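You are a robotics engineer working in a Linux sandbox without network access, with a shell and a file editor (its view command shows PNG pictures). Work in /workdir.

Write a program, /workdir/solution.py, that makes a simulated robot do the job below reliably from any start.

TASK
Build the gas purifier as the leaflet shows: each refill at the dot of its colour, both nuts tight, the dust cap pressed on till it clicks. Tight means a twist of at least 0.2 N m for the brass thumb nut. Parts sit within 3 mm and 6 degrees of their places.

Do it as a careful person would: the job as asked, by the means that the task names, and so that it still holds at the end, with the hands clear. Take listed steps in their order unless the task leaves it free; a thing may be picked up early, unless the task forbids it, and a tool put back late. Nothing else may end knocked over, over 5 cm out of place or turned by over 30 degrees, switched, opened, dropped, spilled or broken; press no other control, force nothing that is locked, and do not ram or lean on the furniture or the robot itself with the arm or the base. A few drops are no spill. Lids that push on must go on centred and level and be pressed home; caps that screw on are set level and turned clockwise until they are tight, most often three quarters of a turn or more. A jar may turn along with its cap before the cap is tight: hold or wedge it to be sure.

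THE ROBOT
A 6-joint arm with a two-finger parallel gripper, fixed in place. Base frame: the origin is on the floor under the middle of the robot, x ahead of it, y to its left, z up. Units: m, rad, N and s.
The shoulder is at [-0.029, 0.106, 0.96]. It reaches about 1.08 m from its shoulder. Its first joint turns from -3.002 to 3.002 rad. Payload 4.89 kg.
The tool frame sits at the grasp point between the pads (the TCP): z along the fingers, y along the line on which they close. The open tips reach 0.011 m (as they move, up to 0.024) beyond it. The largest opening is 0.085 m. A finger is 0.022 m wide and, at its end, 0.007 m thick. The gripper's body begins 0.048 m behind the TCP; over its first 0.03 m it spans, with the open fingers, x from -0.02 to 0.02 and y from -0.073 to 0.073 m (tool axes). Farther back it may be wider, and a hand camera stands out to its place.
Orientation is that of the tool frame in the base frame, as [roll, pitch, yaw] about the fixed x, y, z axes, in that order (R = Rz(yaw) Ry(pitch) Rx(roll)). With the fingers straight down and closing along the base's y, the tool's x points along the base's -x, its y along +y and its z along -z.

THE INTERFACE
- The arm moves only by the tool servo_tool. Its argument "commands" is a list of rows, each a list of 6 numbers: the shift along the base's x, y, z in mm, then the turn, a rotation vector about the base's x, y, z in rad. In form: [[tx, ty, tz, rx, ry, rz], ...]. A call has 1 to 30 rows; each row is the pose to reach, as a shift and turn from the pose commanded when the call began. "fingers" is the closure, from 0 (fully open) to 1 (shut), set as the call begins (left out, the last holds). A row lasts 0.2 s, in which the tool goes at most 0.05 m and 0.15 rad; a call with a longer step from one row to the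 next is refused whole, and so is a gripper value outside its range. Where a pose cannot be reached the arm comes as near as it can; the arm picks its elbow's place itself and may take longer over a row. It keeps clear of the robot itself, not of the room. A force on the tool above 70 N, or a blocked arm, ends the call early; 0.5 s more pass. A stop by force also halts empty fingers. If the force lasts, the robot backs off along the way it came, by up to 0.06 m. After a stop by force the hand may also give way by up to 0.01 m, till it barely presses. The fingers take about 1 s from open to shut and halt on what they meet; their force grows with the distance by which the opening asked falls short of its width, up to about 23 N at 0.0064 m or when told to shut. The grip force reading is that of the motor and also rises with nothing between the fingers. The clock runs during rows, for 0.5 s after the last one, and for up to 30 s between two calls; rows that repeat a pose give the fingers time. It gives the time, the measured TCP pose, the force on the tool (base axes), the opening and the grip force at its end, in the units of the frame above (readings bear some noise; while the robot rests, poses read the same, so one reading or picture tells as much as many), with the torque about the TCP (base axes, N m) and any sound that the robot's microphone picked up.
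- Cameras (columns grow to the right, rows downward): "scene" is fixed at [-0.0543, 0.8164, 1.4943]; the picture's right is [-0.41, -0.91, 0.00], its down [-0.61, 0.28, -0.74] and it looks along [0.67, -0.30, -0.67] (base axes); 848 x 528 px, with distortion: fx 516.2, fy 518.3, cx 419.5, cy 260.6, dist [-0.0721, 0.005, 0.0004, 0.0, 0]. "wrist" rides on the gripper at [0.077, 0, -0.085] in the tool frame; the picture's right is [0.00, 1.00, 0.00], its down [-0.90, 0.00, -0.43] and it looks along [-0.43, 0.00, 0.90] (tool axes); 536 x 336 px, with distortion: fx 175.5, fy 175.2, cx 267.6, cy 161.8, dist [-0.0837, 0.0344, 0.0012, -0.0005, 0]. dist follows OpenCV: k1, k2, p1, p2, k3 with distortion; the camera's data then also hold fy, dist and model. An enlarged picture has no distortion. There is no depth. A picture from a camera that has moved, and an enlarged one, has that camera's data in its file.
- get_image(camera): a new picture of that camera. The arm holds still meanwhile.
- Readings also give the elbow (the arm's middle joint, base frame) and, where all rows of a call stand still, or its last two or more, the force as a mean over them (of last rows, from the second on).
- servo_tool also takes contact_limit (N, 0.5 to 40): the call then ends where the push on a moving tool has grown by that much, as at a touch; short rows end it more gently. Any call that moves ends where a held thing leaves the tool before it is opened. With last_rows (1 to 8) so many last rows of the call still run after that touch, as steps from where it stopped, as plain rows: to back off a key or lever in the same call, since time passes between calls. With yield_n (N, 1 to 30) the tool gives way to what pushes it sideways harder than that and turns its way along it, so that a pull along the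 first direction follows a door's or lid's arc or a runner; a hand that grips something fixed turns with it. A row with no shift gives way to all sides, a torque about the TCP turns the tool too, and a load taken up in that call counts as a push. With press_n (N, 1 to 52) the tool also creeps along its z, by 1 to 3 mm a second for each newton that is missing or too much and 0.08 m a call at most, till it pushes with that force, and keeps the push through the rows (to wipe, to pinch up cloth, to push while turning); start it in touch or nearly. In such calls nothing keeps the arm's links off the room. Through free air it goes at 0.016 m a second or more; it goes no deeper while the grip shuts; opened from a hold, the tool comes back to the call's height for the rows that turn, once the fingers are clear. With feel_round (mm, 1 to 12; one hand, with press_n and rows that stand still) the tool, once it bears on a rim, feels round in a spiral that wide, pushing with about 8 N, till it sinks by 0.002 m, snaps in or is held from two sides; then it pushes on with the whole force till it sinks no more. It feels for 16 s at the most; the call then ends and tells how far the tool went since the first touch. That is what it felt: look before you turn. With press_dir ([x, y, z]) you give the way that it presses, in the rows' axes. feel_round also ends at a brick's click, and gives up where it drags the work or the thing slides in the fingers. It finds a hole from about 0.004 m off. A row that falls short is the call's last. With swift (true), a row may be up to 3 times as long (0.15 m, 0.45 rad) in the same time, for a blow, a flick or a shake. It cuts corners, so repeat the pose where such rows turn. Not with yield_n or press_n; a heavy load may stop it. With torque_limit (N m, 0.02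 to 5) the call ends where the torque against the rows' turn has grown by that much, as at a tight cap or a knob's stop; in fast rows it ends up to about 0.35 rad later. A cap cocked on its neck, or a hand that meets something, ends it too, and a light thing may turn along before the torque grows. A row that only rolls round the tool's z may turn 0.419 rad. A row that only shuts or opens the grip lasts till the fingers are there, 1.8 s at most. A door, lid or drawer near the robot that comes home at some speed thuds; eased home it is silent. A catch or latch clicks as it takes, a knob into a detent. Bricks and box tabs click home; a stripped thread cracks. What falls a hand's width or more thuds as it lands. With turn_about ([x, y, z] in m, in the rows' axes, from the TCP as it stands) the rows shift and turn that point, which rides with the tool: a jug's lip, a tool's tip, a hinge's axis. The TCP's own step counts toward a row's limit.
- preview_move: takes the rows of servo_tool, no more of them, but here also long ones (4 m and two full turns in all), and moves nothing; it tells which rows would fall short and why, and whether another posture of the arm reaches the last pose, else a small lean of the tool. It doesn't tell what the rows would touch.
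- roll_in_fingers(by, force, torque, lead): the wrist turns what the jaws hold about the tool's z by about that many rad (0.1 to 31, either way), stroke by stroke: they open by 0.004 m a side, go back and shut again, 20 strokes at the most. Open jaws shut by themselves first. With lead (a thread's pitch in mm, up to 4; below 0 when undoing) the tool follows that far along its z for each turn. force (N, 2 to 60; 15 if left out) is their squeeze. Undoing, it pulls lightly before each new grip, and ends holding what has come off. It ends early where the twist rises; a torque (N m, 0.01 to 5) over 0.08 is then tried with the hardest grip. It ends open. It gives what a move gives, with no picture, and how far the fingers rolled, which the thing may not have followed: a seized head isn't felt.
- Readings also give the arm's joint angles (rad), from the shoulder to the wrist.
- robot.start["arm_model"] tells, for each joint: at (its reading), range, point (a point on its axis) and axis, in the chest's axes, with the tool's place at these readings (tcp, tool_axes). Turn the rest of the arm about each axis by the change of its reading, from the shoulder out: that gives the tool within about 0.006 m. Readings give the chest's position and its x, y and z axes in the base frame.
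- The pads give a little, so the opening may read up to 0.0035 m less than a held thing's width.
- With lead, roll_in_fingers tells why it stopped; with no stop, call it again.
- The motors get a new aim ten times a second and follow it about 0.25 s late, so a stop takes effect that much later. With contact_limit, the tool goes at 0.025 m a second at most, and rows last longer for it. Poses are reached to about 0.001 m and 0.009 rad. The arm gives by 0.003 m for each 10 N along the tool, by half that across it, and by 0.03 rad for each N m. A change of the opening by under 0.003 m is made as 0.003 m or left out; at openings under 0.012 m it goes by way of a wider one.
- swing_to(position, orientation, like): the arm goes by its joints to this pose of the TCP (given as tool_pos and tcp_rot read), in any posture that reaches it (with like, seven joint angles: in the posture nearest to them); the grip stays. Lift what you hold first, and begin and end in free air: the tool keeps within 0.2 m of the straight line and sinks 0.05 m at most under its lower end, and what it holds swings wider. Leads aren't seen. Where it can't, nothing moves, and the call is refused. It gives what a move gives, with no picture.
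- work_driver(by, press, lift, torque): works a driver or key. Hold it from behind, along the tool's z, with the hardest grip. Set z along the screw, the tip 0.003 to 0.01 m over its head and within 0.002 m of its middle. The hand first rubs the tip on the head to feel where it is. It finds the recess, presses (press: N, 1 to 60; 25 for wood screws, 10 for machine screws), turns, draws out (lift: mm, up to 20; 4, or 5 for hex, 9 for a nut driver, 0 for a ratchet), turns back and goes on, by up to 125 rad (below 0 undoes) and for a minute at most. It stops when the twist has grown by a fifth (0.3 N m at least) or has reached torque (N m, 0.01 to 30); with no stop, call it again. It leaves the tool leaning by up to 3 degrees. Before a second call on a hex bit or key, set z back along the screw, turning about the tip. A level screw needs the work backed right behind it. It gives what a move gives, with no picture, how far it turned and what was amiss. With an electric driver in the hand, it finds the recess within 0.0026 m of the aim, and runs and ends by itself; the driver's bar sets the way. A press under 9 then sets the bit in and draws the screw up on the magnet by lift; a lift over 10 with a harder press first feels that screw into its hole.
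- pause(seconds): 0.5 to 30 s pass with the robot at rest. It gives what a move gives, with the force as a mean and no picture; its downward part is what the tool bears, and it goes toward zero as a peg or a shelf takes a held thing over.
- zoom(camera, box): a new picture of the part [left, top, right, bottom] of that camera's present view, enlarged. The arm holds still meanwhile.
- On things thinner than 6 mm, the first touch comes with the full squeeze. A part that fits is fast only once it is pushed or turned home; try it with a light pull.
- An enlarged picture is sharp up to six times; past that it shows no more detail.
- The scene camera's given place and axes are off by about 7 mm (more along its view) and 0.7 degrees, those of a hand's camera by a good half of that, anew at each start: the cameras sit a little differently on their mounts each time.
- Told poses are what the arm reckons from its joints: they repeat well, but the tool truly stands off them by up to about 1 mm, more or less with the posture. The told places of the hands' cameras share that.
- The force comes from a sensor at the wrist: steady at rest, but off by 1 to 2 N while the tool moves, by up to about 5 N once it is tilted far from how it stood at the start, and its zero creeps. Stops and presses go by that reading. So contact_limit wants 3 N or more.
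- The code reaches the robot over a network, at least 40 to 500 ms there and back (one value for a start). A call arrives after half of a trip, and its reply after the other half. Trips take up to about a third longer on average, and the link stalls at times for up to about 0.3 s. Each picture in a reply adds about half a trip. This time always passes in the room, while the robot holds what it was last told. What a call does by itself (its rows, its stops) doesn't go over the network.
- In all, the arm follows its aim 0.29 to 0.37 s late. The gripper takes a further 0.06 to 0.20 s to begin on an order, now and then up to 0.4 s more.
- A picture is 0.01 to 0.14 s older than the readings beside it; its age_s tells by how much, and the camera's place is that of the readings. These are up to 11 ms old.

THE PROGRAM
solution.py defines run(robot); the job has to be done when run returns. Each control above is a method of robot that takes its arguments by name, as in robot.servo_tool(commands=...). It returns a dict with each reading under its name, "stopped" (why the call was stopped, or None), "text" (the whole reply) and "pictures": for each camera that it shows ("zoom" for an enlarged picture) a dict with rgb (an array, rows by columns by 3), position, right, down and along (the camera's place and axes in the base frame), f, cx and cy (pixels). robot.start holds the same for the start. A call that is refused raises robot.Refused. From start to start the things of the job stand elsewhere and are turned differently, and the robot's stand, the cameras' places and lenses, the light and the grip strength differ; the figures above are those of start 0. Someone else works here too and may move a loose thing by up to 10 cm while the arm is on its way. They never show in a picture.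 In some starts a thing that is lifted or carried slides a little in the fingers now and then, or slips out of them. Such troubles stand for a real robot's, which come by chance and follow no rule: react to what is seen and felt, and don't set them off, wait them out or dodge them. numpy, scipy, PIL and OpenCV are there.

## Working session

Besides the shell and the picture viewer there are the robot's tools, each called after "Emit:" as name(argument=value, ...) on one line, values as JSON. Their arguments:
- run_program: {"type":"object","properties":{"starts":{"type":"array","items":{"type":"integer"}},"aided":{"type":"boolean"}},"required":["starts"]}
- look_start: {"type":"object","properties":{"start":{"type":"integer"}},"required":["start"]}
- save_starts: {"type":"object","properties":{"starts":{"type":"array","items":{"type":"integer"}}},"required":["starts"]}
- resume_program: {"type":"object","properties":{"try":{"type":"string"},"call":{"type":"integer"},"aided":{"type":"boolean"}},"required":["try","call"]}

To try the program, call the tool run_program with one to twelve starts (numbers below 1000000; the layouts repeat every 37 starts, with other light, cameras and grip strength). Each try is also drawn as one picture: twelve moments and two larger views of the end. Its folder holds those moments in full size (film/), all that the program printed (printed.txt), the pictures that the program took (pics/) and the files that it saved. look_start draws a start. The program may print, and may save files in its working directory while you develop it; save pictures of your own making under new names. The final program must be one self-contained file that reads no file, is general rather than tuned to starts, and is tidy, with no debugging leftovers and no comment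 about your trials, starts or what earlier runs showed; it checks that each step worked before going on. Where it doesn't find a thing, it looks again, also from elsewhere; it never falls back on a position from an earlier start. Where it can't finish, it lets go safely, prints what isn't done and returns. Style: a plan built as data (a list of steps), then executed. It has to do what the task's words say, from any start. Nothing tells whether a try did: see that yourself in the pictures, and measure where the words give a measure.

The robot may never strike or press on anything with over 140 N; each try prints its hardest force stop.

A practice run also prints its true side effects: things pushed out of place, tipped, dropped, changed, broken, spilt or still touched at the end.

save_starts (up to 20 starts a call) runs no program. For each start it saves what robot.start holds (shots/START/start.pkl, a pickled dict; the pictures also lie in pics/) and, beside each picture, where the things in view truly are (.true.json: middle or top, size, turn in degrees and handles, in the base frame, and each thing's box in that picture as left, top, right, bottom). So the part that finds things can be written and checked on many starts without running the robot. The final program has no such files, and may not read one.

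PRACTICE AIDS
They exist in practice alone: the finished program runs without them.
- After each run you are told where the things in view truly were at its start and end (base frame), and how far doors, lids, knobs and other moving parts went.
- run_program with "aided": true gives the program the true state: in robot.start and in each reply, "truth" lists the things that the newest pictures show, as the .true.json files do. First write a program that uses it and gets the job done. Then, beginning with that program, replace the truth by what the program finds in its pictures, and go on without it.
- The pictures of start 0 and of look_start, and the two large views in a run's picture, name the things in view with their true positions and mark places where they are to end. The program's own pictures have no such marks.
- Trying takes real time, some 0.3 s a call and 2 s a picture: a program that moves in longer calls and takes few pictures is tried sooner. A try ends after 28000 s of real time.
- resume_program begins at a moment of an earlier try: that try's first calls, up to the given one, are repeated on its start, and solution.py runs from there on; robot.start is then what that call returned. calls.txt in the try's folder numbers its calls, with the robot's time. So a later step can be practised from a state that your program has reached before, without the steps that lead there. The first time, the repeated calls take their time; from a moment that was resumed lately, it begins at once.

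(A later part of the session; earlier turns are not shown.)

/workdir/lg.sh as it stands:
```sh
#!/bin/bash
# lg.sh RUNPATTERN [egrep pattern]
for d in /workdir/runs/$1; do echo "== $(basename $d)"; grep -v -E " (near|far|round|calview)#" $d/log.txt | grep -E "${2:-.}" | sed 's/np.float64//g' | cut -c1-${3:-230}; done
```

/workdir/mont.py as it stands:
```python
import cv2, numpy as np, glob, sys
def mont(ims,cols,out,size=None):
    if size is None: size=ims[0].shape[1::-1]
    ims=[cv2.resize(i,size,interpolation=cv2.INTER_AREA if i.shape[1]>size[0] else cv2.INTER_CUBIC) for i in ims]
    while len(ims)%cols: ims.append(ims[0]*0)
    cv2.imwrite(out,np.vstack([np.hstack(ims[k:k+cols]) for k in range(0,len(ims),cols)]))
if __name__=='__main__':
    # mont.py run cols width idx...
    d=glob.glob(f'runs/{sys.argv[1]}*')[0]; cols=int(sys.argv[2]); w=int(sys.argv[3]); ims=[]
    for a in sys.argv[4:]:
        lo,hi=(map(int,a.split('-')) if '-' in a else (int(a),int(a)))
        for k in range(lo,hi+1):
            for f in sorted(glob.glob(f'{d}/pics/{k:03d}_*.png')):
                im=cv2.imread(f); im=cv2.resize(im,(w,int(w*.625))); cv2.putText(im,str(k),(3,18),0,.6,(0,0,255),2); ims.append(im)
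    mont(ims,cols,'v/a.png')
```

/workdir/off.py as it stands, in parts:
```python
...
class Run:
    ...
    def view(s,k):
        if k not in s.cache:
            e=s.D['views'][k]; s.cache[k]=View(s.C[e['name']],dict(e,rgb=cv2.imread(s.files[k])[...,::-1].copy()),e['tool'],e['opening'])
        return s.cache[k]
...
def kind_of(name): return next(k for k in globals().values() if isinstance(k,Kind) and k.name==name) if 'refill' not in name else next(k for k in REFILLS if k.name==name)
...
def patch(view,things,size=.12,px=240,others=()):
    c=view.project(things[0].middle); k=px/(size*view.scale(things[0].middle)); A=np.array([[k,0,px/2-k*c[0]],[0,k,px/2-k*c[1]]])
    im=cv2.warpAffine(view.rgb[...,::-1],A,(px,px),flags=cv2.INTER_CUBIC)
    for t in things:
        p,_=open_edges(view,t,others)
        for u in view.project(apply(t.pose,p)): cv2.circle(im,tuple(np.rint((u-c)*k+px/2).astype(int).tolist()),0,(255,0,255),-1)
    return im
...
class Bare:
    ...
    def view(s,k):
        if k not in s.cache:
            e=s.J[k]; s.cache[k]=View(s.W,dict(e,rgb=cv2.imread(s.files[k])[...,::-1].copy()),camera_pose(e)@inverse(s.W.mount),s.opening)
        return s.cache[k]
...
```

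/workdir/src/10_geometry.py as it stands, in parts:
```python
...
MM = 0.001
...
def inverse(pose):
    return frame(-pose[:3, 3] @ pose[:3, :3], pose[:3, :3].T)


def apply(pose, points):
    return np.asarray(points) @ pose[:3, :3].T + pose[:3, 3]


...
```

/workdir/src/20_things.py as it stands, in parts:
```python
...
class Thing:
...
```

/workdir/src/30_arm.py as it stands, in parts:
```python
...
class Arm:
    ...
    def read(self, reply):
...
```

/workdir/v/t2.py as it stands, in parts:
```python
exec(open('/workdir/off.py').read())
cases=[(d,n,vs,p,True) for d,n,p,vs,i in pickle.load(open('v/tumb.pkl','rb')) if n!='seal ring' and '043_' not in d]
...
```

```bash
cd /workdir; ./lg.sh '058_*' 'STEP|DROP|HELD|TROUBLE|FAILED|ERROR|seek#|seeds|hover|shov|grip|down' 110 | cut -c1-110
```

```text
== 058_start2
  50.5 STEP 13 sleeve head at the blue dot
  87.8 seek#22 sleeve head 1.13 [0.40 1.17 -0.32] 8.64 0.00
 105.1 hover#24 0.93 0.85 [0.86 -0.64 -0.12]
 108.4 down 0.00
 109.8 grip 36.00 40.20 [1.10 -0.40 0.40]
 112.5 HELD sleeve head call 56
 117.6 DROP sleeve head [707.18 465.63 974.44]
 149.9 seeds sleeve head []
 505.8 FAILED sleeve head at the blue dot
 505.8 STEP 4 frit at the blue dot
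 512.5 seek#89 frit 1.18 [0.19 1.05 -1.07] 13.08 0.00
 519.8 hover#91 0.84 0.90 [0.76 0.37 0.10]
 522.6 down 0.00
 524.9 grip 24.70 40.90 [0.80 -0.70 4.50]
 527.7 HELD frit call 198
 532.7 DROP frit [509.54 619.66 966.26]
 563.9 seeds frit []
 563.9 seeds sleeve head []
 601.3 seek#108 frit 1.21 [-0.15 0.70 0.39] 7.77 0.00
 607.0 hover#110 0.92 0.86 [0.97 0.10 0.07]
 609.8 down 0.00
 611.2 grip 23.50 40.50 [0.80 -0.20 1.20]
 614.1 HELD frit call 243
== 058_start30
  63.8 STEP 13 sleeve head at the blue dot
 103.5 seek#22 sleeve head 1.17 [-0.42 0.08 0.55] 9.41 0.00
 110.0 hover#24 0.97 0.72 [0.06 0.03 -0.30]
 113.9 down 0.00
 115.5 grip 35.90 20.90 [-0.10 0.40 0.40]
 118.8 HELD sleeve head call 56
 125.1 DROP sleeve head [672.56 394.05 974.44]
 164.0 seeds sleeve head []
 197.5 seek#41 sleeve head 1.01 [-0.59 0.79 0.04] 1.27 0.00
 214.7 hover#43 0.91 0.56 [-0.30 0.04 -0.25]
 218.8 down 3.09
 221.8 grip 35.50 21.00 [0.80 0.40 0.60]
 225.1 HELD sleeve head call 102
 228.4 DROP sleeve head [640.04 358.66 978.55]
 306.9 seek#60 sleeve head 1.08 [-0.43 0.58 0.08] 1.30 0.00
 320.0 hover#62 0.82 0.44 [-0.49 0.27 -0.34]
 324.0 down 0.00
 326.3 grip 35.90 20.90 [-0.20 0.10 0.40]
 329.5 HELD sleeve head call 147
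 332.9 DROP sleeve head [648.62 365.46 973.91]
 372.1 seeds sleeve head []
 411.9 seek#79 sleeve head 1.07 [-0.59 0.37 0.48] 9.92 0.00
 429.4 hover#81 0.86 0.56 [-0.44 -0.04 -0.64]
 433.5 down 0.00
 435.1 grip 35.10 20.40 [0.60 0.20 0.20]
 438.4 HELD sleeve head call 192
 454.4 STEP 0 dust cap on the port
 463.0 seek#85 dust cap 1.21 [-0.81 -0.28 0.14] 8.85 0.00
 470.2 hover#87 0.96 1.00 [-0.40 0.34 0.06]
 474.1 down 0.00
 475.6 grip 14.80 21.00 [0.60 0.30 0.00]
 478.9 HELD dust cap call 213
 485.4 DROP dust cap [759.34 278.40 970.83]
 564.9 seek#104 dust cap 1.28 [-0.18 0.24 -0.27] 8.38 0.00
 574.6 hover#106 1.00 0.74 [-0.39 0.83 0.10]
 578.6 down 0.00
 580.2 grip 14.80 20.70 [0.60 0.20 0.40]
 583.4 HELD dust cap call 258
== 058_start35
  63.9 STEP 13 sleeve head at the blue dot
 104.6 seek#22 sleeve head 1.24 [0.47 0.35 0.50] 9.30 0.00
 112.4 hover#24 0.90 0.89 [-0.16 -0.80 -0.37]
 116.5 down 0.00
 118.0 grip 35.60 22.30 [0.10 0.20 0.80]
 121.1 HELD sleeve head call 56
 127.4 DROP sleeve head [607.93 474.25 975.77]
 168.1 seeds sleeve head [0.42]
 298.5 seek#50 sleeve head 0.63 [-3.85 7.15 3.77] -1.11 62.54
 324.3 hover#52 0.81 0.06 [-1.25 1.45 -0.50]
 328.3 down 0.00
 330.5 grip 36.00 22.00 [-2.00 1.20 -1.80]
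 333.8 HELD sleeve head call 119
 338.7 DROP sleeve head [544.85 487.01 973.14]
 548.6 seeds sleeve head []
 729.9 TROUBLE no loose sleeve head is to be seen
 779.1 FAILED sleeve head at the blue dot
 779.1 STEP 0 dust cap on the port
 819.1 seek#130 dust cap 1.46 [0.61 0.39 0.01] 8.00 0.00
 828.6 hover#132 1.00 1.00 [0.64 1.19 0.28]
 832.3 down 0.00
 833.8 grip 14.80 21.30 [0.10 -1.00 0.00]
 837.0 HELD dust cap call 290
 843.0 DROP dust cap [668.70 355.47 970.97]
 882.9 seeds dust cap []
 922.0 seek#149 dust cap 1.01 [-0.69 1.05 0.18] -1.50 84.19
 940.3 hover#151 0.70 0.93 [0.06 -0.95 -0.02]
 944.1 down 0.00
 945.7 grip 14.80 21.50 [0.20 -0.50 -0.20]
 969.7 seek#154 dust cap 1.06 [0.24 0.19 -0.76] -1.57 89.79
 982.1 hover#156 0.94 0.97 [2.12 0.99 0.39]
 985.9 down 0.00
 987.4 grip 14.80 21.90 [-0.50 -0.40 -1.00]
1011.0 seek#159 dust cap 1.13 [-0.41 1.00 -1.62] -0.14 0.00
1025.9 hover#161 0.90 0.99 [0.81 -0.03 -0.10]
1029.7 down 0.00
1031.3 grip 14.80 21.80 [0.00 -0.20 -0.80]
1034.5 HELD dust cap call 371
== 058_start8
  56.4 STEP 13 sleeve head at the blue dot
  96.1 seek#22 sleeve head 1.20 [-0.23 0.12 0.54] 9.65 0.00
 103.4 hover#24 0.90 0.85 [-0.11 -0.41 -0.09]
 106.9 down 0.00
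 108.3 grip 35.20 39.10 [-0.50 0.30 0.90]
 111.3 HELD sleeve head call 56
 116.1 DROP sleeve head [753.76 356.81 974.20]
 151.7 seeds sleeve head []
 191.2 seek#41 sleeve head 1.03 [-0.46 -0.78 -3.59] 6.01 171.65
 213.9 hover#43 0.82 0.01 [-0.61 -0.15 -0.39]
 217.5 down 0.00
 219.2 grip 35.60 38.70 [0.30 -2.00 -2.30]
 242.8 seek#46 sleeve head 0.77 [0.53 -0.27 -1.29] -0.72 89.43
 271.7 hover#48 0.96 0.08 [0.05 -0.37 -0.41]
 275.6 down 0.00
 277.3 grip 35.20 38.60 [0.40 -2.10 -2.10]
 299.1 seek#51 sleeve head 0.97 [0.43 1.26 0.21] 1.33 0.00
 317.7 hover#53 0.73 0.57 [0.10 -0.92 -0.31]
 321.2 down 0.00
 322.6 grip 35.20 38.50 [0.10 0.20 0.90]
 325.6 HELD sleeve head call 137
 328.8 DROP sleeve head [524.29 458.00 974.44]
 641.9 seek#94 sleeve head 0.73 [-2.33 1.38 -7.69] -0.53 62.74
 676.2 hover#96 0.45 0.29 [-0.09 0.75 -0.05]
 680.3 down 0.00
 681.8 grip 35.20 38.50 [0.90 -2.20 -2.50]
 684.7 HELD sleeve head call 230
 689.2 DROP sleeve head [519.97 470.16 970.81]
 725.3 seeds sleeve head []
1055.5 seek#143 sleeve head 0.70 [-19.23 13.24 -2.41] -7.21 116.13
1055.5 shove inf
1091.2 TROUBLE there is no room to grip the sleeve head
1125.7 FAILED sleeve head at the blue dot
1125.7 STEP 4 frit at the blue dot
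1162.2 seek#163 frit 1.28 [-0.41 -0.12 -1.01] 13.30 0.00
1168.5 hover#165 0.80 0.92 [0.04 -0.70 0.07]
1171.5 down 0.00
1173.0 grip 24.80 38.60 [0.00 0.00 1.40]
1175.9 HELD frit call 378
1182.2 DROP frit [530.21 576.03 967.09]
1216.6 seeds frit []
1216.6 seeds sleeve head []
1255.5 seek#182 frit 1.30 [0.19 -0.64 0.23] 27.15 0.00
1255.5 shove inf
1255.5 TROUBLE there is no room to grip the frit
1320.5 seeds frit [0.45]
1320.5 seeds sleeve head [0.31]
1571.5 FAILED frit at the blue dot
```

```bash
cd /workdir; sed -n '/^1216.6 seeds frit/,$p' runs/058_start8/log.txt | egrep -v 'round#|near#|far#|ends' | egrep 'frit|tumbled|stage|shove|TROUB' | cut -c1-190 | head -40; cat > v/t.py <<'EOF'
exec(open('/workdir/off.py').read())
R=Run('058_start8'); ims=[]
for k in 182,143,94:
    e=[e for e in R.log if e['tag']=='seek' and e['view']==k][0]; T=[Thing(kind_of(n),p) for n,p in e['things']]
    print(apply(inverse(R.base.pose),T[0].middle)/MM)
    ims+=[patch(R.view(j),T,.11,400) for j in (k-1,k,k+1)]
R=Run('058_start35')
for k in 50,:
    e=[e for e in R.log if e['tag']=='seek' and e['view']==k][0]; T=[Thing(kind_of(n),p) for n,p in e['things']]
    ims+=[patch(R.view(j),T,.11,400) for j in (k-1,k,k+1)]
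mont(ims,3,'v/a.png')
EOF
timeout 200 python3 v/t.py;  sed -n '/DROP/,/HELD/p' runs/058_start35/log.txt | egrep 'sleeve head|tumbled' | cut -c1-150 | head -24
```

```text
1216.6 seeds frit []
1255.5 spot frit [(np.float64(1.68), array([532., 575., 782.]), 0)]
1255.5 tumbled 1.30 [532.18 574.94 781.89]
1255.5 seek#182 frit 1.30 [0.19 -0.64 0.23] 27.15 0.00
1255.5 stage None
1255.5 shove inf
1255.5 TROUBLE there is no room to grip the frit
1320.5 spot frit [(np.float64(0.76), array([576., 751., 793.]), 90)]
1320.5 seeds frit [0.45]
1357.9 spot frit []
1357.9 tumbled 0.40 [573.94 755.17 805.42]
1357.9 seek frit not found
1369.6 spot frit []
1376.6 spot frit []
1376.6 tumbled 0.43 [660.05 666.91 778.56]
1376.6 seek frit not found
1388.9 spot frit []
1396.0 spot frit []
1396.0 tumbled 0.54 [696.67 457.32 758.02]
1396.0 seek frit not found
1409.3 spot frit []
1417.2 spot frit []
1417.2 tumbled 0.52 [696.90 457.53 757.92]
1417.2 seek frit not found
1432.3 spot frit []
1432.3 tumbled 0.53 [507.67 812.55 784.57]
1432.3 seek frit not found
1445.8 spot frit []
1477.8 spot frit [(np.float64(0.84), array([575., 754., 791.]), 90)]
1514.3 spot frit []
1514.3 tumbled 0.35 [569.00 748.00 798.88]
1514.3 tumbled 0.38 [583.02 752.21 793.29]
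1514.3 seek frit not found
1532.3 spot frit []
1538.6 spot frit []
1538.6 tumbled 0.48 [637.59 676.50 776.93]
1538.6 seek frit not found
1551.4 spot frit []
1558.5 spot frit []
1558.5 tumbled 0.54 [696.61 457.67 757.99]
[71.51203522 -3.06951834 30.6522606 ]
[ 415.50028465 -149.63091174   10.58572443]
[ 56.74480368 143.30342056  17.30791717]
 127.4 DROP sleeve head [607.93 474.25 975.77]
 168.1 spot sleeve head [(np.float64(0.87), array([597., 468., 798.]), 73)]
 168.1 seeds sleeve head [0.42]
 208.6 spot sleeve head []
 208.6 tumbled 0.40 [614.36 461.88 781.65]
 208.6 tumbled 0.35 [580.46 494.09 789.34]
 208.6 tumbled 0.36 [623.83 453.00 777.71]
 208.6 seek sleeve head not found
 246.4 spot sleeve head [(np.float64(0.75), array([504., 567., 796.]), 90)]
 260.7 spot sleeve head []
 260.7 tumbled 0.45 [505.02 568.12 797.96]
 260.7 tumbled 0.46 [496.40 575.19 788.04]
 260.7 seek sleeve head not found
 298.5 spot sleeve head []
 298.5 tumbled 0.63 [574.62 455.45 768.51]
 298.5 seek#50 sleeve head 0.63 [-3.85 7.15 3.77] -1.11 62.54
 333.8 HELD sleeve head call 119
 338.7 DROP sleeve head [544.85 487.01 973.14]
 378.6 spot sleeve head []
 415.9 spot sleeve head []
 415.9 tumbled 0.40 [337.91 1023.22 767.47]
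 415.9 tumbled 0.41 [337.15 1040.21 752.34]
 415.9 tumbled 0.38 [283.20 995.15 795.43]
 415.9 seek sleeve head not found
```

View /workdir/v/a.png

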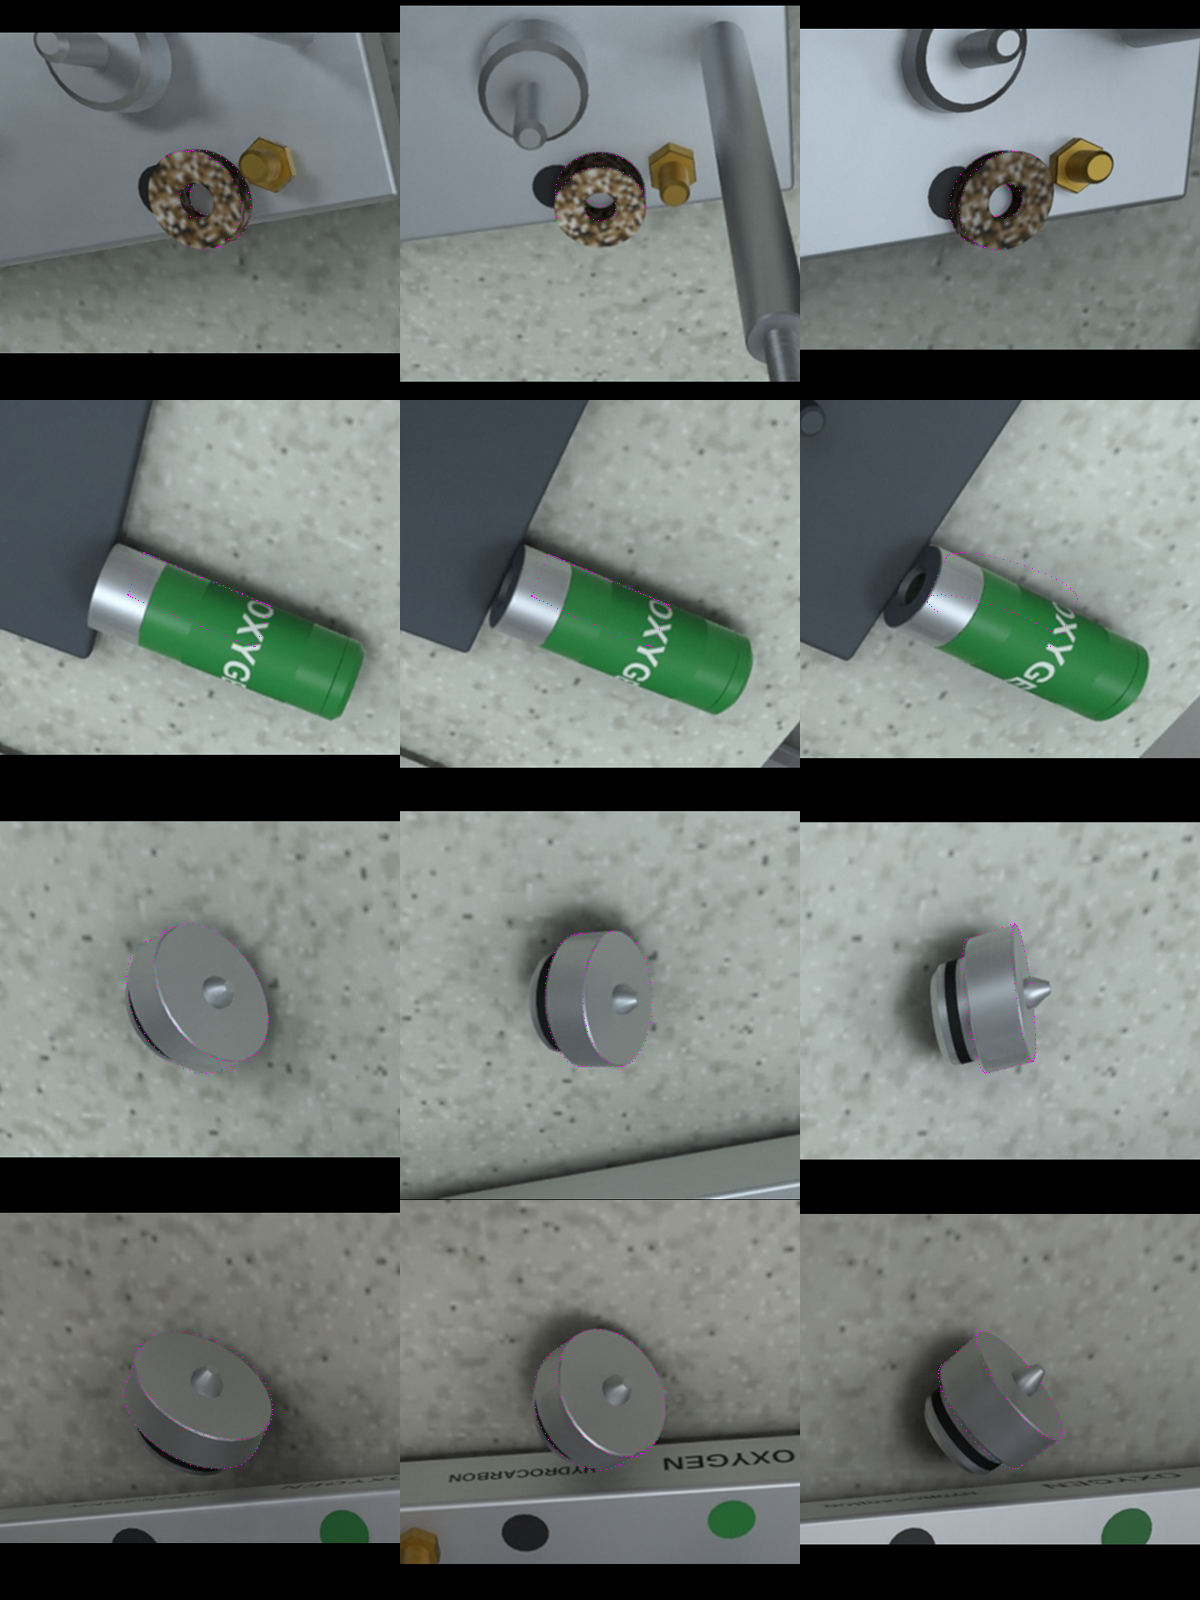

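```bash
cd /workdir && wc -l src/*.py && cat src/65_scout.py
```

```text
Run 041: topple cause was NOT a pivot: base.pose lost orthonormality (x3 per see_base) -> seat 20 mm off. FIXED. Beware pose@inverse(pose) feedback loops.
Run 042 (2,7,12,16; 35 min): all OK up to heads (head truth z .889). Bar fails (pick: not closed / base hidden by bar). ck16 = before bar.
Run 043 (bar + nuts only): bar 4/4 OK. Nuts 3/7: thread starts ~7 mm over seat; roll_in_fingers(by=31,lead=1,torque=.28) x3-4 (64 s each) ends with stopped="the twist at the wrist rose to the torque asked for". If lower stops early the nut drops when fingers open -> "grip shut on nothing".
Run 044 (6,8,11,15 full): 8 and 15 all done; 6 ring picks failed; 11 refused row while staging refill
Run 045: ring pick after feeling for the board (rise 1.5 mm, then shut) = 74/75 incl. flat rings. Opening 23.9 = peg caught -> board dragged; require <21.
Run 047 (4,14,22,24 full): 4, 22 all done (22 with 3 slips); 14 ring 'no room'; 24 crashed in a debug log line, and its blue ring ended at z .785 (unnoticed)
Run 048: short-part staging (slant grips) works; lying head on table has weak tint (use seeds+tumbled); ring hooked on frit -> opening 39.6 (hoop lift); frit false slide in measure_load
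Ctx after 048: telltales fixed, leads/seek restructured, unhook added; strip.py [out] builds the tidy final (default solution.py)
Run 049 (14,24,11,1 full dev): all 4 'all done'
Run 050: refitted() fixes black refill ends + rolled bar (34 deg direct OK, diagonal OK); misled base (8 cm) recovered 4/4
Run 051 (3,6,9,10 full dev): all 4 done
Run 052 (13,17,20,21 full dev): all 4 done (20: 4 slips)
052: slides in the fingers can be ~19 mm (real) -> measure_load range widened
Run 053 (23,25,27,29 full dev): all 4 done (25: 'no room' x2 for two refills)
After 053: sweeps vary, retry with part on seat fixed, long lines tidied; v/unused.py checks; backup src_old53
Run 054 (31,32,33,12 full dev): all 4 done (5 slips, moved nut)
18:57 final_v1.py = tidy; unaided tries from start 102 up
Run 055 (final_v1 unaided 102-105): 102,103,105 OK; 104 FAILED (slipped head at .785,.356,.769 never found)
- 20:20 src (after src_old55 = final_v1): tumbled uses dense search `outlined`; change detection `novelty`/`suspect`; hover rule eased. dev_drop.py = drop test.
   197 src/10_geometry.py
   170 src/20_things.py
   164 src/30_arm.py
   127 src/40_views.py
   118 src/45_fitting.py
   305 src/50_planning.py
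    99 src/55_depth.py
    34 src/60_finding.py
   271 src/62_search.py
   262 src/65_scout.py
   252 src/70_handler.py
   315 src/75_builder.py
    24 src/80_plan.py
    14 src/90_run.py
    66 src/dev_aided.py
    35 src/dev_ckpt.py
    39 src/dev_collect.py
    40 src/dev_drop.py
     2 src/dev_layout.py
    22 src/dev_log.py
    20 src/dev_run.py
    37 src/dev_survey.py
    55 src/dev_x.py
    45 src/explore_lib.py
  2713 total


# ---------------------------------------------------------------------------------------------
# Looking over the bench
# ---------------------------------------------------------------------------------------------

STOCK = ((BAR, 1), (RING, 3), (CAP, 1), (NUT, 2), (FRIT, 3), *((kind, 1) for kind in REFILLS), (HEAD, 3), (SLEEVE, 3))
SWEEP_HEIGHT, LOOK_HEIGHT = 0.42, 0.30
SWEEP_VARIATIONS = [frame(np.array([aside, -back, 0]) * MM, turn(slant * DEG * Z))
                    for aside, back, slant in ((0, 0, 0), (0, 0, 0), (-30, 30, 5), (0, 0, 0), (30, 30, -5))]
NEAR, FAR = 25 * MM, 130 * MM       # how far around its last place a thing is sought


def padded(points, by):
    return np.concatenate([points + by * step for step in (X, -X, Y, -Y)])


class Scout:
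    """Finds the base and the parts, and takes the arm about among them."""

    def __init__(self, robot):
        self.robot, self.arm = robot, Arm(robot)
        self.wrist, self.scene = Camera(self.arm, "wrist"), Camera(self.arm, "scene")
        self.bench = self.base = None
        self.tracks = None                  # of the sweeps: the first one's shows what has changed, the others more
        self.first_sweep = None             # its views, and the corners of the parts as they stood
        self.hunches = []                   # where parts that the last sweep has missed may be
        self.load = self.grip = None        # the part in the fingers, and the tool's pose in its frame

    def go(self, *way, **options):
        stopped = self.arm.move(*way, **options)
        if stopped:
            raise Trouble(stopped)

    def travel(self, tool, opening=None):
        self.go(*self.bench.route(self.arm.tool, tool, max(self.arm.opening, opening or 0), self.load, self.grip),
                opening=opening)

    def zone(self, point):
        """A frame at the point whose y leads away from the robot."""
        return frame(point, axes_from(cross(point - self.arm.linkage.root, Z), Z))

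    def station(self, zone, eye, tilt):
        """The tool's pose with its camera at a place in the zone, on the robot's side."""
        return self.wrist.tool_for(apply(zone, eye), bearing(-zone[:3, 1]), tilt)

    def rise_to(self, tool):
        """Goes to a pose high over the bench, and never lower on the way than it is."""
        self.go(shifted(self.arm.tool, max(tool[2, 3] - self.arm.tool[2, 3], 0) * Z), tool, rest=2)

    def sightings(self):
        """Pictures in which to seek the base: the scene camera's, then the hand's from along the bench."""
        tiles = [np.array([x, y]) for y in (0.5, 0.75, 0.25) for x in (0.5, 0.25, 0.75)]
        yield self.scene.crop(tiles[0], 1)
        for tile in tiles:
            yield self.scene.crop(tile, 0.5)
        root = self.arm.linkage.root
        ahead = bearing(apply(self.scene.mount, Z) - root)
        for aside in (0, 25, -25, 50, -50):
            zone = self.zone(root + 0.7 * heading(ahead + aside * DEG))
            self.rise_to(self.station(zone, (0, -0.08, 0.22), 0))
            for tile in tiles[0], tiles[6]:
                view = self.wrist.crop(tile, 0.5)
                self.wrist.balance(view.rgb)
                yield view

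    def calibrate(self, base):
        """Finds how the hand's camera sits and just where the base stands; tells whether five views agree on it."""
        self.base, self.wrist.pose, dot = base, np.eye(4), apply(base.pose, DOTS[1])
        home = bearing(self.arm.linkage.root - dot)
        tools = [frame(dot + 0.24 * Z, axes_from(heading(home + side * DEG), -Z)) for side in (110, 0, -110)]
        for side, lean in (home - 60 * DEG, 40 * DEG), (home + 40 * DEG, -2 * DEG):
            eye = dot + 0.36 * (np.sin(lean) * heading(side) + np.cos(lean) * Z)
            tools.append(self.wrist.tool_for(eye, side, lean - 25 * DEG))
        self.rise_to(tools[0])
        view = self.wrist.shoot(padded(apply(base.pose, DOTS), 0.09))
        self.wrist.balance(view.rgb)
        pose = sight_base(view)
        log("first", pose is not None, view=view)
        base.pose = base.pose if pose is None else pose
        views = []
        for tool in tools:
            self.go(tool, rest=2)
            views.append(self.wrist.shoot(padded(apply(base.pose, DOTS), 25 * MM)))
            log("calview", view=views[-1])
        seen = [(view, view.project(apply(pose, DOTS[:2])))
                for view, pose in zip(views, map(sight_base, views)) if pose is not None]
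        if len(seen) < 2:
            return False

        def freedoms():
            return [Freedom(self.wrist, (0.005,) * 3 + (0.01,) * 3, np.zeros(3)),
                    Freedom(base, (0.02, 0.02, 0.02, 0, 0, 0.1), base.middle)]

        solve(lambda: np.concatenate([(view.project(apply(base.pose, DOTS[:2])) - at).ravel() for view, at in seen]),
              freedoms(), np.zeros(10), lambda miss: 1 / (1 + (miss / 5) ** 2), 6)
        share = fit(views, [base], freedoms(), 1.5 * MM)
        log("cal", share, base.pose[2, 3] / MM, self.wrist.pose[:3, 3] / MM, turn_vector(self.wrist.pose[:3, :3]) / MM, view=views[0], things=[base])
        return share > 0.7

    def spot(self, kind, count, views, chart, highest=18 * MM):
        """Up to so many unmapped parts of the kind on the chart or, where some are missing, on the base's plate."""
        found = find_parts(kind, count, views, chart, self.bench.things, highest)[:count]
        if len(found) < count:
            plate = Chart(self.base.pose @ frame(np.array([0, ROW, PLATE - 1]) * MM), (0.15, 0.07))
            found += find_parts(kind, count - len(found), views, plate, self.bench.things + [part for _, part in found])
        log("spot", kind.name, [(round(s, 2), np.round(t.middle / MM), round(np.arccos(np.clip(t.pose[2, 2], -1, 1)) / DEG)) for s, t in found])
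        return [part for _, part in found[:count]]

    def sweep(self, wanted=None, highest=18 * MM):
        """Looks along the bench in two rows, and maps what stands on it and all the loose parts."""
        bench, near, far = self.bench, [], []
        zone, track = self.zone(np.r_[self.base.middle[:2], bench.top]), next(self.tracks)
        self.rise_to(self.station(track, (-0.4, -0.16, SWEEP_HEIGHT), 0))
        for along in np.linspace(-0.4, 0.4, 5):
            self.go(self.station(track, (along, -0.16, SWEEP_HEIGHT), 0))
            near.append(self.wrist.crop(np.array([0.5, 0.31]), 0.6))
            log("near", view=near[-1])
        for along in np.linspace(0.44, -0.44, 9):
            self.go(self.station(track, (along, -0.06, SWEEP_HEIGHT), 18 * DEG))
            far.append(self.wrist.crop(np.array([0.5, 0.38]), 0.55))
            log("far", view=far[-1])
        views, chart = near + far, Chart(zone, (0.62, 0.33))
        self.wrist.balance(*(view.rgb for view in views))
        bench.clutter = find_clutter(far, zone)
        bench.boards, bench.bare = find_boards(views, chart), find_bare(views, chart)
        fixed, bench.things = [thing for thing in bench.things if thing.built_in], []
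        for thing in fixed:
            bench.add(thing)
        for kind, count in STOCK:
            count -= sum(thing.kind is kind for thing in fixed)
            for part in self.spot(kind, count, views, chart, highest) if count else []:
                bench.add(part)
        self.hunches = list(self.suspect(wanted, views, chart, highest))
        bench.things.sort(key=lambda thing: (not thing.upright, norm(thing.middle - bench.linkage.root)))

    def suspect(self, wanted, views, chart, highest):
        """Where the wanted kind and any missing one may lie: first where the bench has changed, then by their tint."""
        things, changes = self.bench.things, {}
        parts = [thing.corners for thing in things if thing is not self.base]
        formers, earlier = self.first_sweep = self.first_sweep or (views, parts)
        if formers is not views and norm(formers[0].eye - views[0].eye) < 8 * MM:
            changes = {view: novelty(view, former, earlier + parts) for view, former in zip(views, formers)}
        for kind, count in STOCK:
            if kind is wanted or sum(thing.kind is kind for thing in things) < count:
                if changes:
                    yield from hunches(kind, views, chart, things, highest, image_of=changes.get, least=0.15)[:2]
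                yield from hunches(kind, views, chart, things, highest)[:3]

    def survey(self):
        for view in self.sightings():
            pose = sight_base(view)
            log("sight", pose is not None, view=view)
            if pose is not None and self.calibrate(Thing(BASE, pose, built_in=True)):
                self.bench = Bench(self.arm.linkage, self.base.pose[2, 3] - 1 * MM)
                self.bench.add(self.base)
                zone = self.zone(np.r_[self.base.middle[:2], self.bench.top])
                self.tracks = cycle([zone @ variation for variation in SWEEP_VARIATIONS])
                return self.sweep()
        raise Trouble("the base is nowhere to be seen")

    def see_base(self, margin=15 * MM):
        """Takes up where the base stands now, with all that is built on it; tells whether its dots were seen."""
        before = self.base.pose
        view = self.wrist.shoot(padded(apply(before, DOTS), margin))
        if self.load:
            self.load.pose = self.arm.tool @ inverse(self.grip)
        for pose in before, sight_base(view):
            if pose is None:
                continue
            ray = view.eye - apply(pose, DOTS[1])
            base = Thing(BASE, shifted(pose, ray * (before[2, 3] - pose[2, 3]) / ray[2]))
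            freedom = Freedom(base, (3 * MM, 3 * MM, 0.5 * MM, 0, 0, 0.03), base.middle)
            share = fit([view], [base], [freedom], 2.5 * MM, [t for t in self.bench.things if t is not self.base])
            log("base", share, dots_shown(view, base.pose), (inverse(before) @ base.pose)[:3, 3] / MM, bearing((inverse(before) @ base.pose)[:3, 0]) / MM, view=view, things=[base])
            if share > 0.6 and np.median(dots_shown(view, base.pose)) > 0.4:
                for thing in self.bench.things:
                    if thing.built_in:
                        thing.pose = base.pose @ inverse(before) @ thing.pose
                self.base.pose = base.pose
                return True
        return False

    def follow_base(self):
        """Makes sure of the base; where it is not seen from here, looks from higher up and from other sides."""
        if self.see_base():
            return
        dot = apply(self.base.pose, DOTS[1])
        past_bar = 0.16 if self.load and self.load.kind is BAR else 0
        for aside in (0, 50, -50, 110, -110):
            side = bearing(-self.base.pose[:3, 1]) + aside * DEG
            eye = dot + 0.44 * Z + 0.1 * heading(side) + past_bar * heading(side - np.copysign(np.pi / 2, aside))
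            tool = self.wrist.tool_for(eye, side, 0)
            if self.bench.room(tool, self.arm.opening, self.bench.obstacles(self.load), AMPLE) >= AMPLE:
                self.travel(tool)
                if self.see_base(FAR) and self.see_base():
                    return
        raise Trouble("the base is not to be seen")

    def look_round(self, points):
        """Three pictures of the points, from well apart."""
        middle, views, obstacles = points.mean(0), [], self.bench.obstacles()
        zone = self.zone(np.r_[middle[:2], self.bench.top])
        first = np.sign(apply(inverse(zone), self.arm.tool[:3, 3])[0]) or 1
        for aside, back in (0.11 * first, 0.02), (0, 0.17), (-0.11 * first, 0.02):
            height = max(LOOK_HEIGHT, middle[2] - self.bench.top + 0.2)
            tools = (self.station(zone, (aside, -back - more, height + up),
                                  max(np.arctan((back + more) / (height + up)) - 12 * DEG, 0))
                     for up in (0, 0.08) for more in (0, 0.05, -0.05, 0.1, -0.1, 0.15, 0.2))
            tool = next((t for t in tools if self.bench.room(t, FULL_OPENING, obstacles, AMPLE) >= AMPLE), None)
            if tool is not None:
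                self.travel(tool, FULL_OPENING)
                views.append(self.wrist.shoot(points))
                log("round", view=views[-1])
        return views

    def leads(self, part, margin):
        """Strikes the part from the map and looks around its place; returns the pictures and what in them may be it."""
        kind, bench, radius = part.kind, self.bench, part.kind.extent + margin
        views = self.look_round(padded(part.corners, margin))
        bench.forget(part)
        if len(views) < 2:
            return views, []
        low = part.corners[:, 2].min()
        floor = low - 9 * MM if margin == NEAR and low > bench.top + 20 * MM else bench.top
        chart = Chart(frame(np.r_[part.middle[:2], floor]), (radius, radius))
        found = self.spot(kind, 1, views, chart)
        if kind.short:      # its tint may be faint
            found += [part] * (margin == NEAR) + hunches(kind, views, chart, bench.things + found)[:2]
        return views, found

    def seek(self, part):
        """The part as it is now seen near its place on the map, which it replaces; or None."""
        views, leads = self.leads(part, NEAR)
        best, least = None, 0.61 if part.kind is HEAD else 0.7 if part.kind.short else 0.5      # steel is hard to see
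        for lead in leads:
            sureness, thing = (tumbled if part.kind.short else refitted)(lead, views, self.bench.things)
            log("tumbled", sureness, thing.middle / MM)
            if sureness > least and not any(overlap(other, thing) for other in self.bench.things):
                best, least = thing, sureness
            if least > 0.85:
                break
        if best:
            log("seek", part.kind.name, least, (best.middle - part.middle) / MM, (best.corners[:, 2].min() - self.bench.top) / MM, np.arccos(np.clip(best.pose[2, 2], -1, 1)) / DEG, view=views[1], things=[best])
            self.bench.add(best)
            self.bench.put_first(best)
        log("seek", part.kind.name, "not found", only=not best)
        return best

    def locate(self, kind, doubts):
        """A loose part of the kind, freshly seen from close by. The more doubts, the wider the first look."""
        for highest in (18 * MM, 36 * MM, None):
            for known in self.bench.loose(kind) + [t for t in self.hunches if t.kind is kind] if doubts < 2 else []:
                part = None if doubts else self.seek(known)
                for lead in [] if part else self.leads(known, FAR)[1]:
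                    part = part or self.seek(lead)
                if part:
                    return part
            if highest:
                self.sweep(kind, 36 * MM if doubts > 2 else highest)
                doubts = 0
        raise Trouble(f"no loose {kind.name} is to be seen")
```

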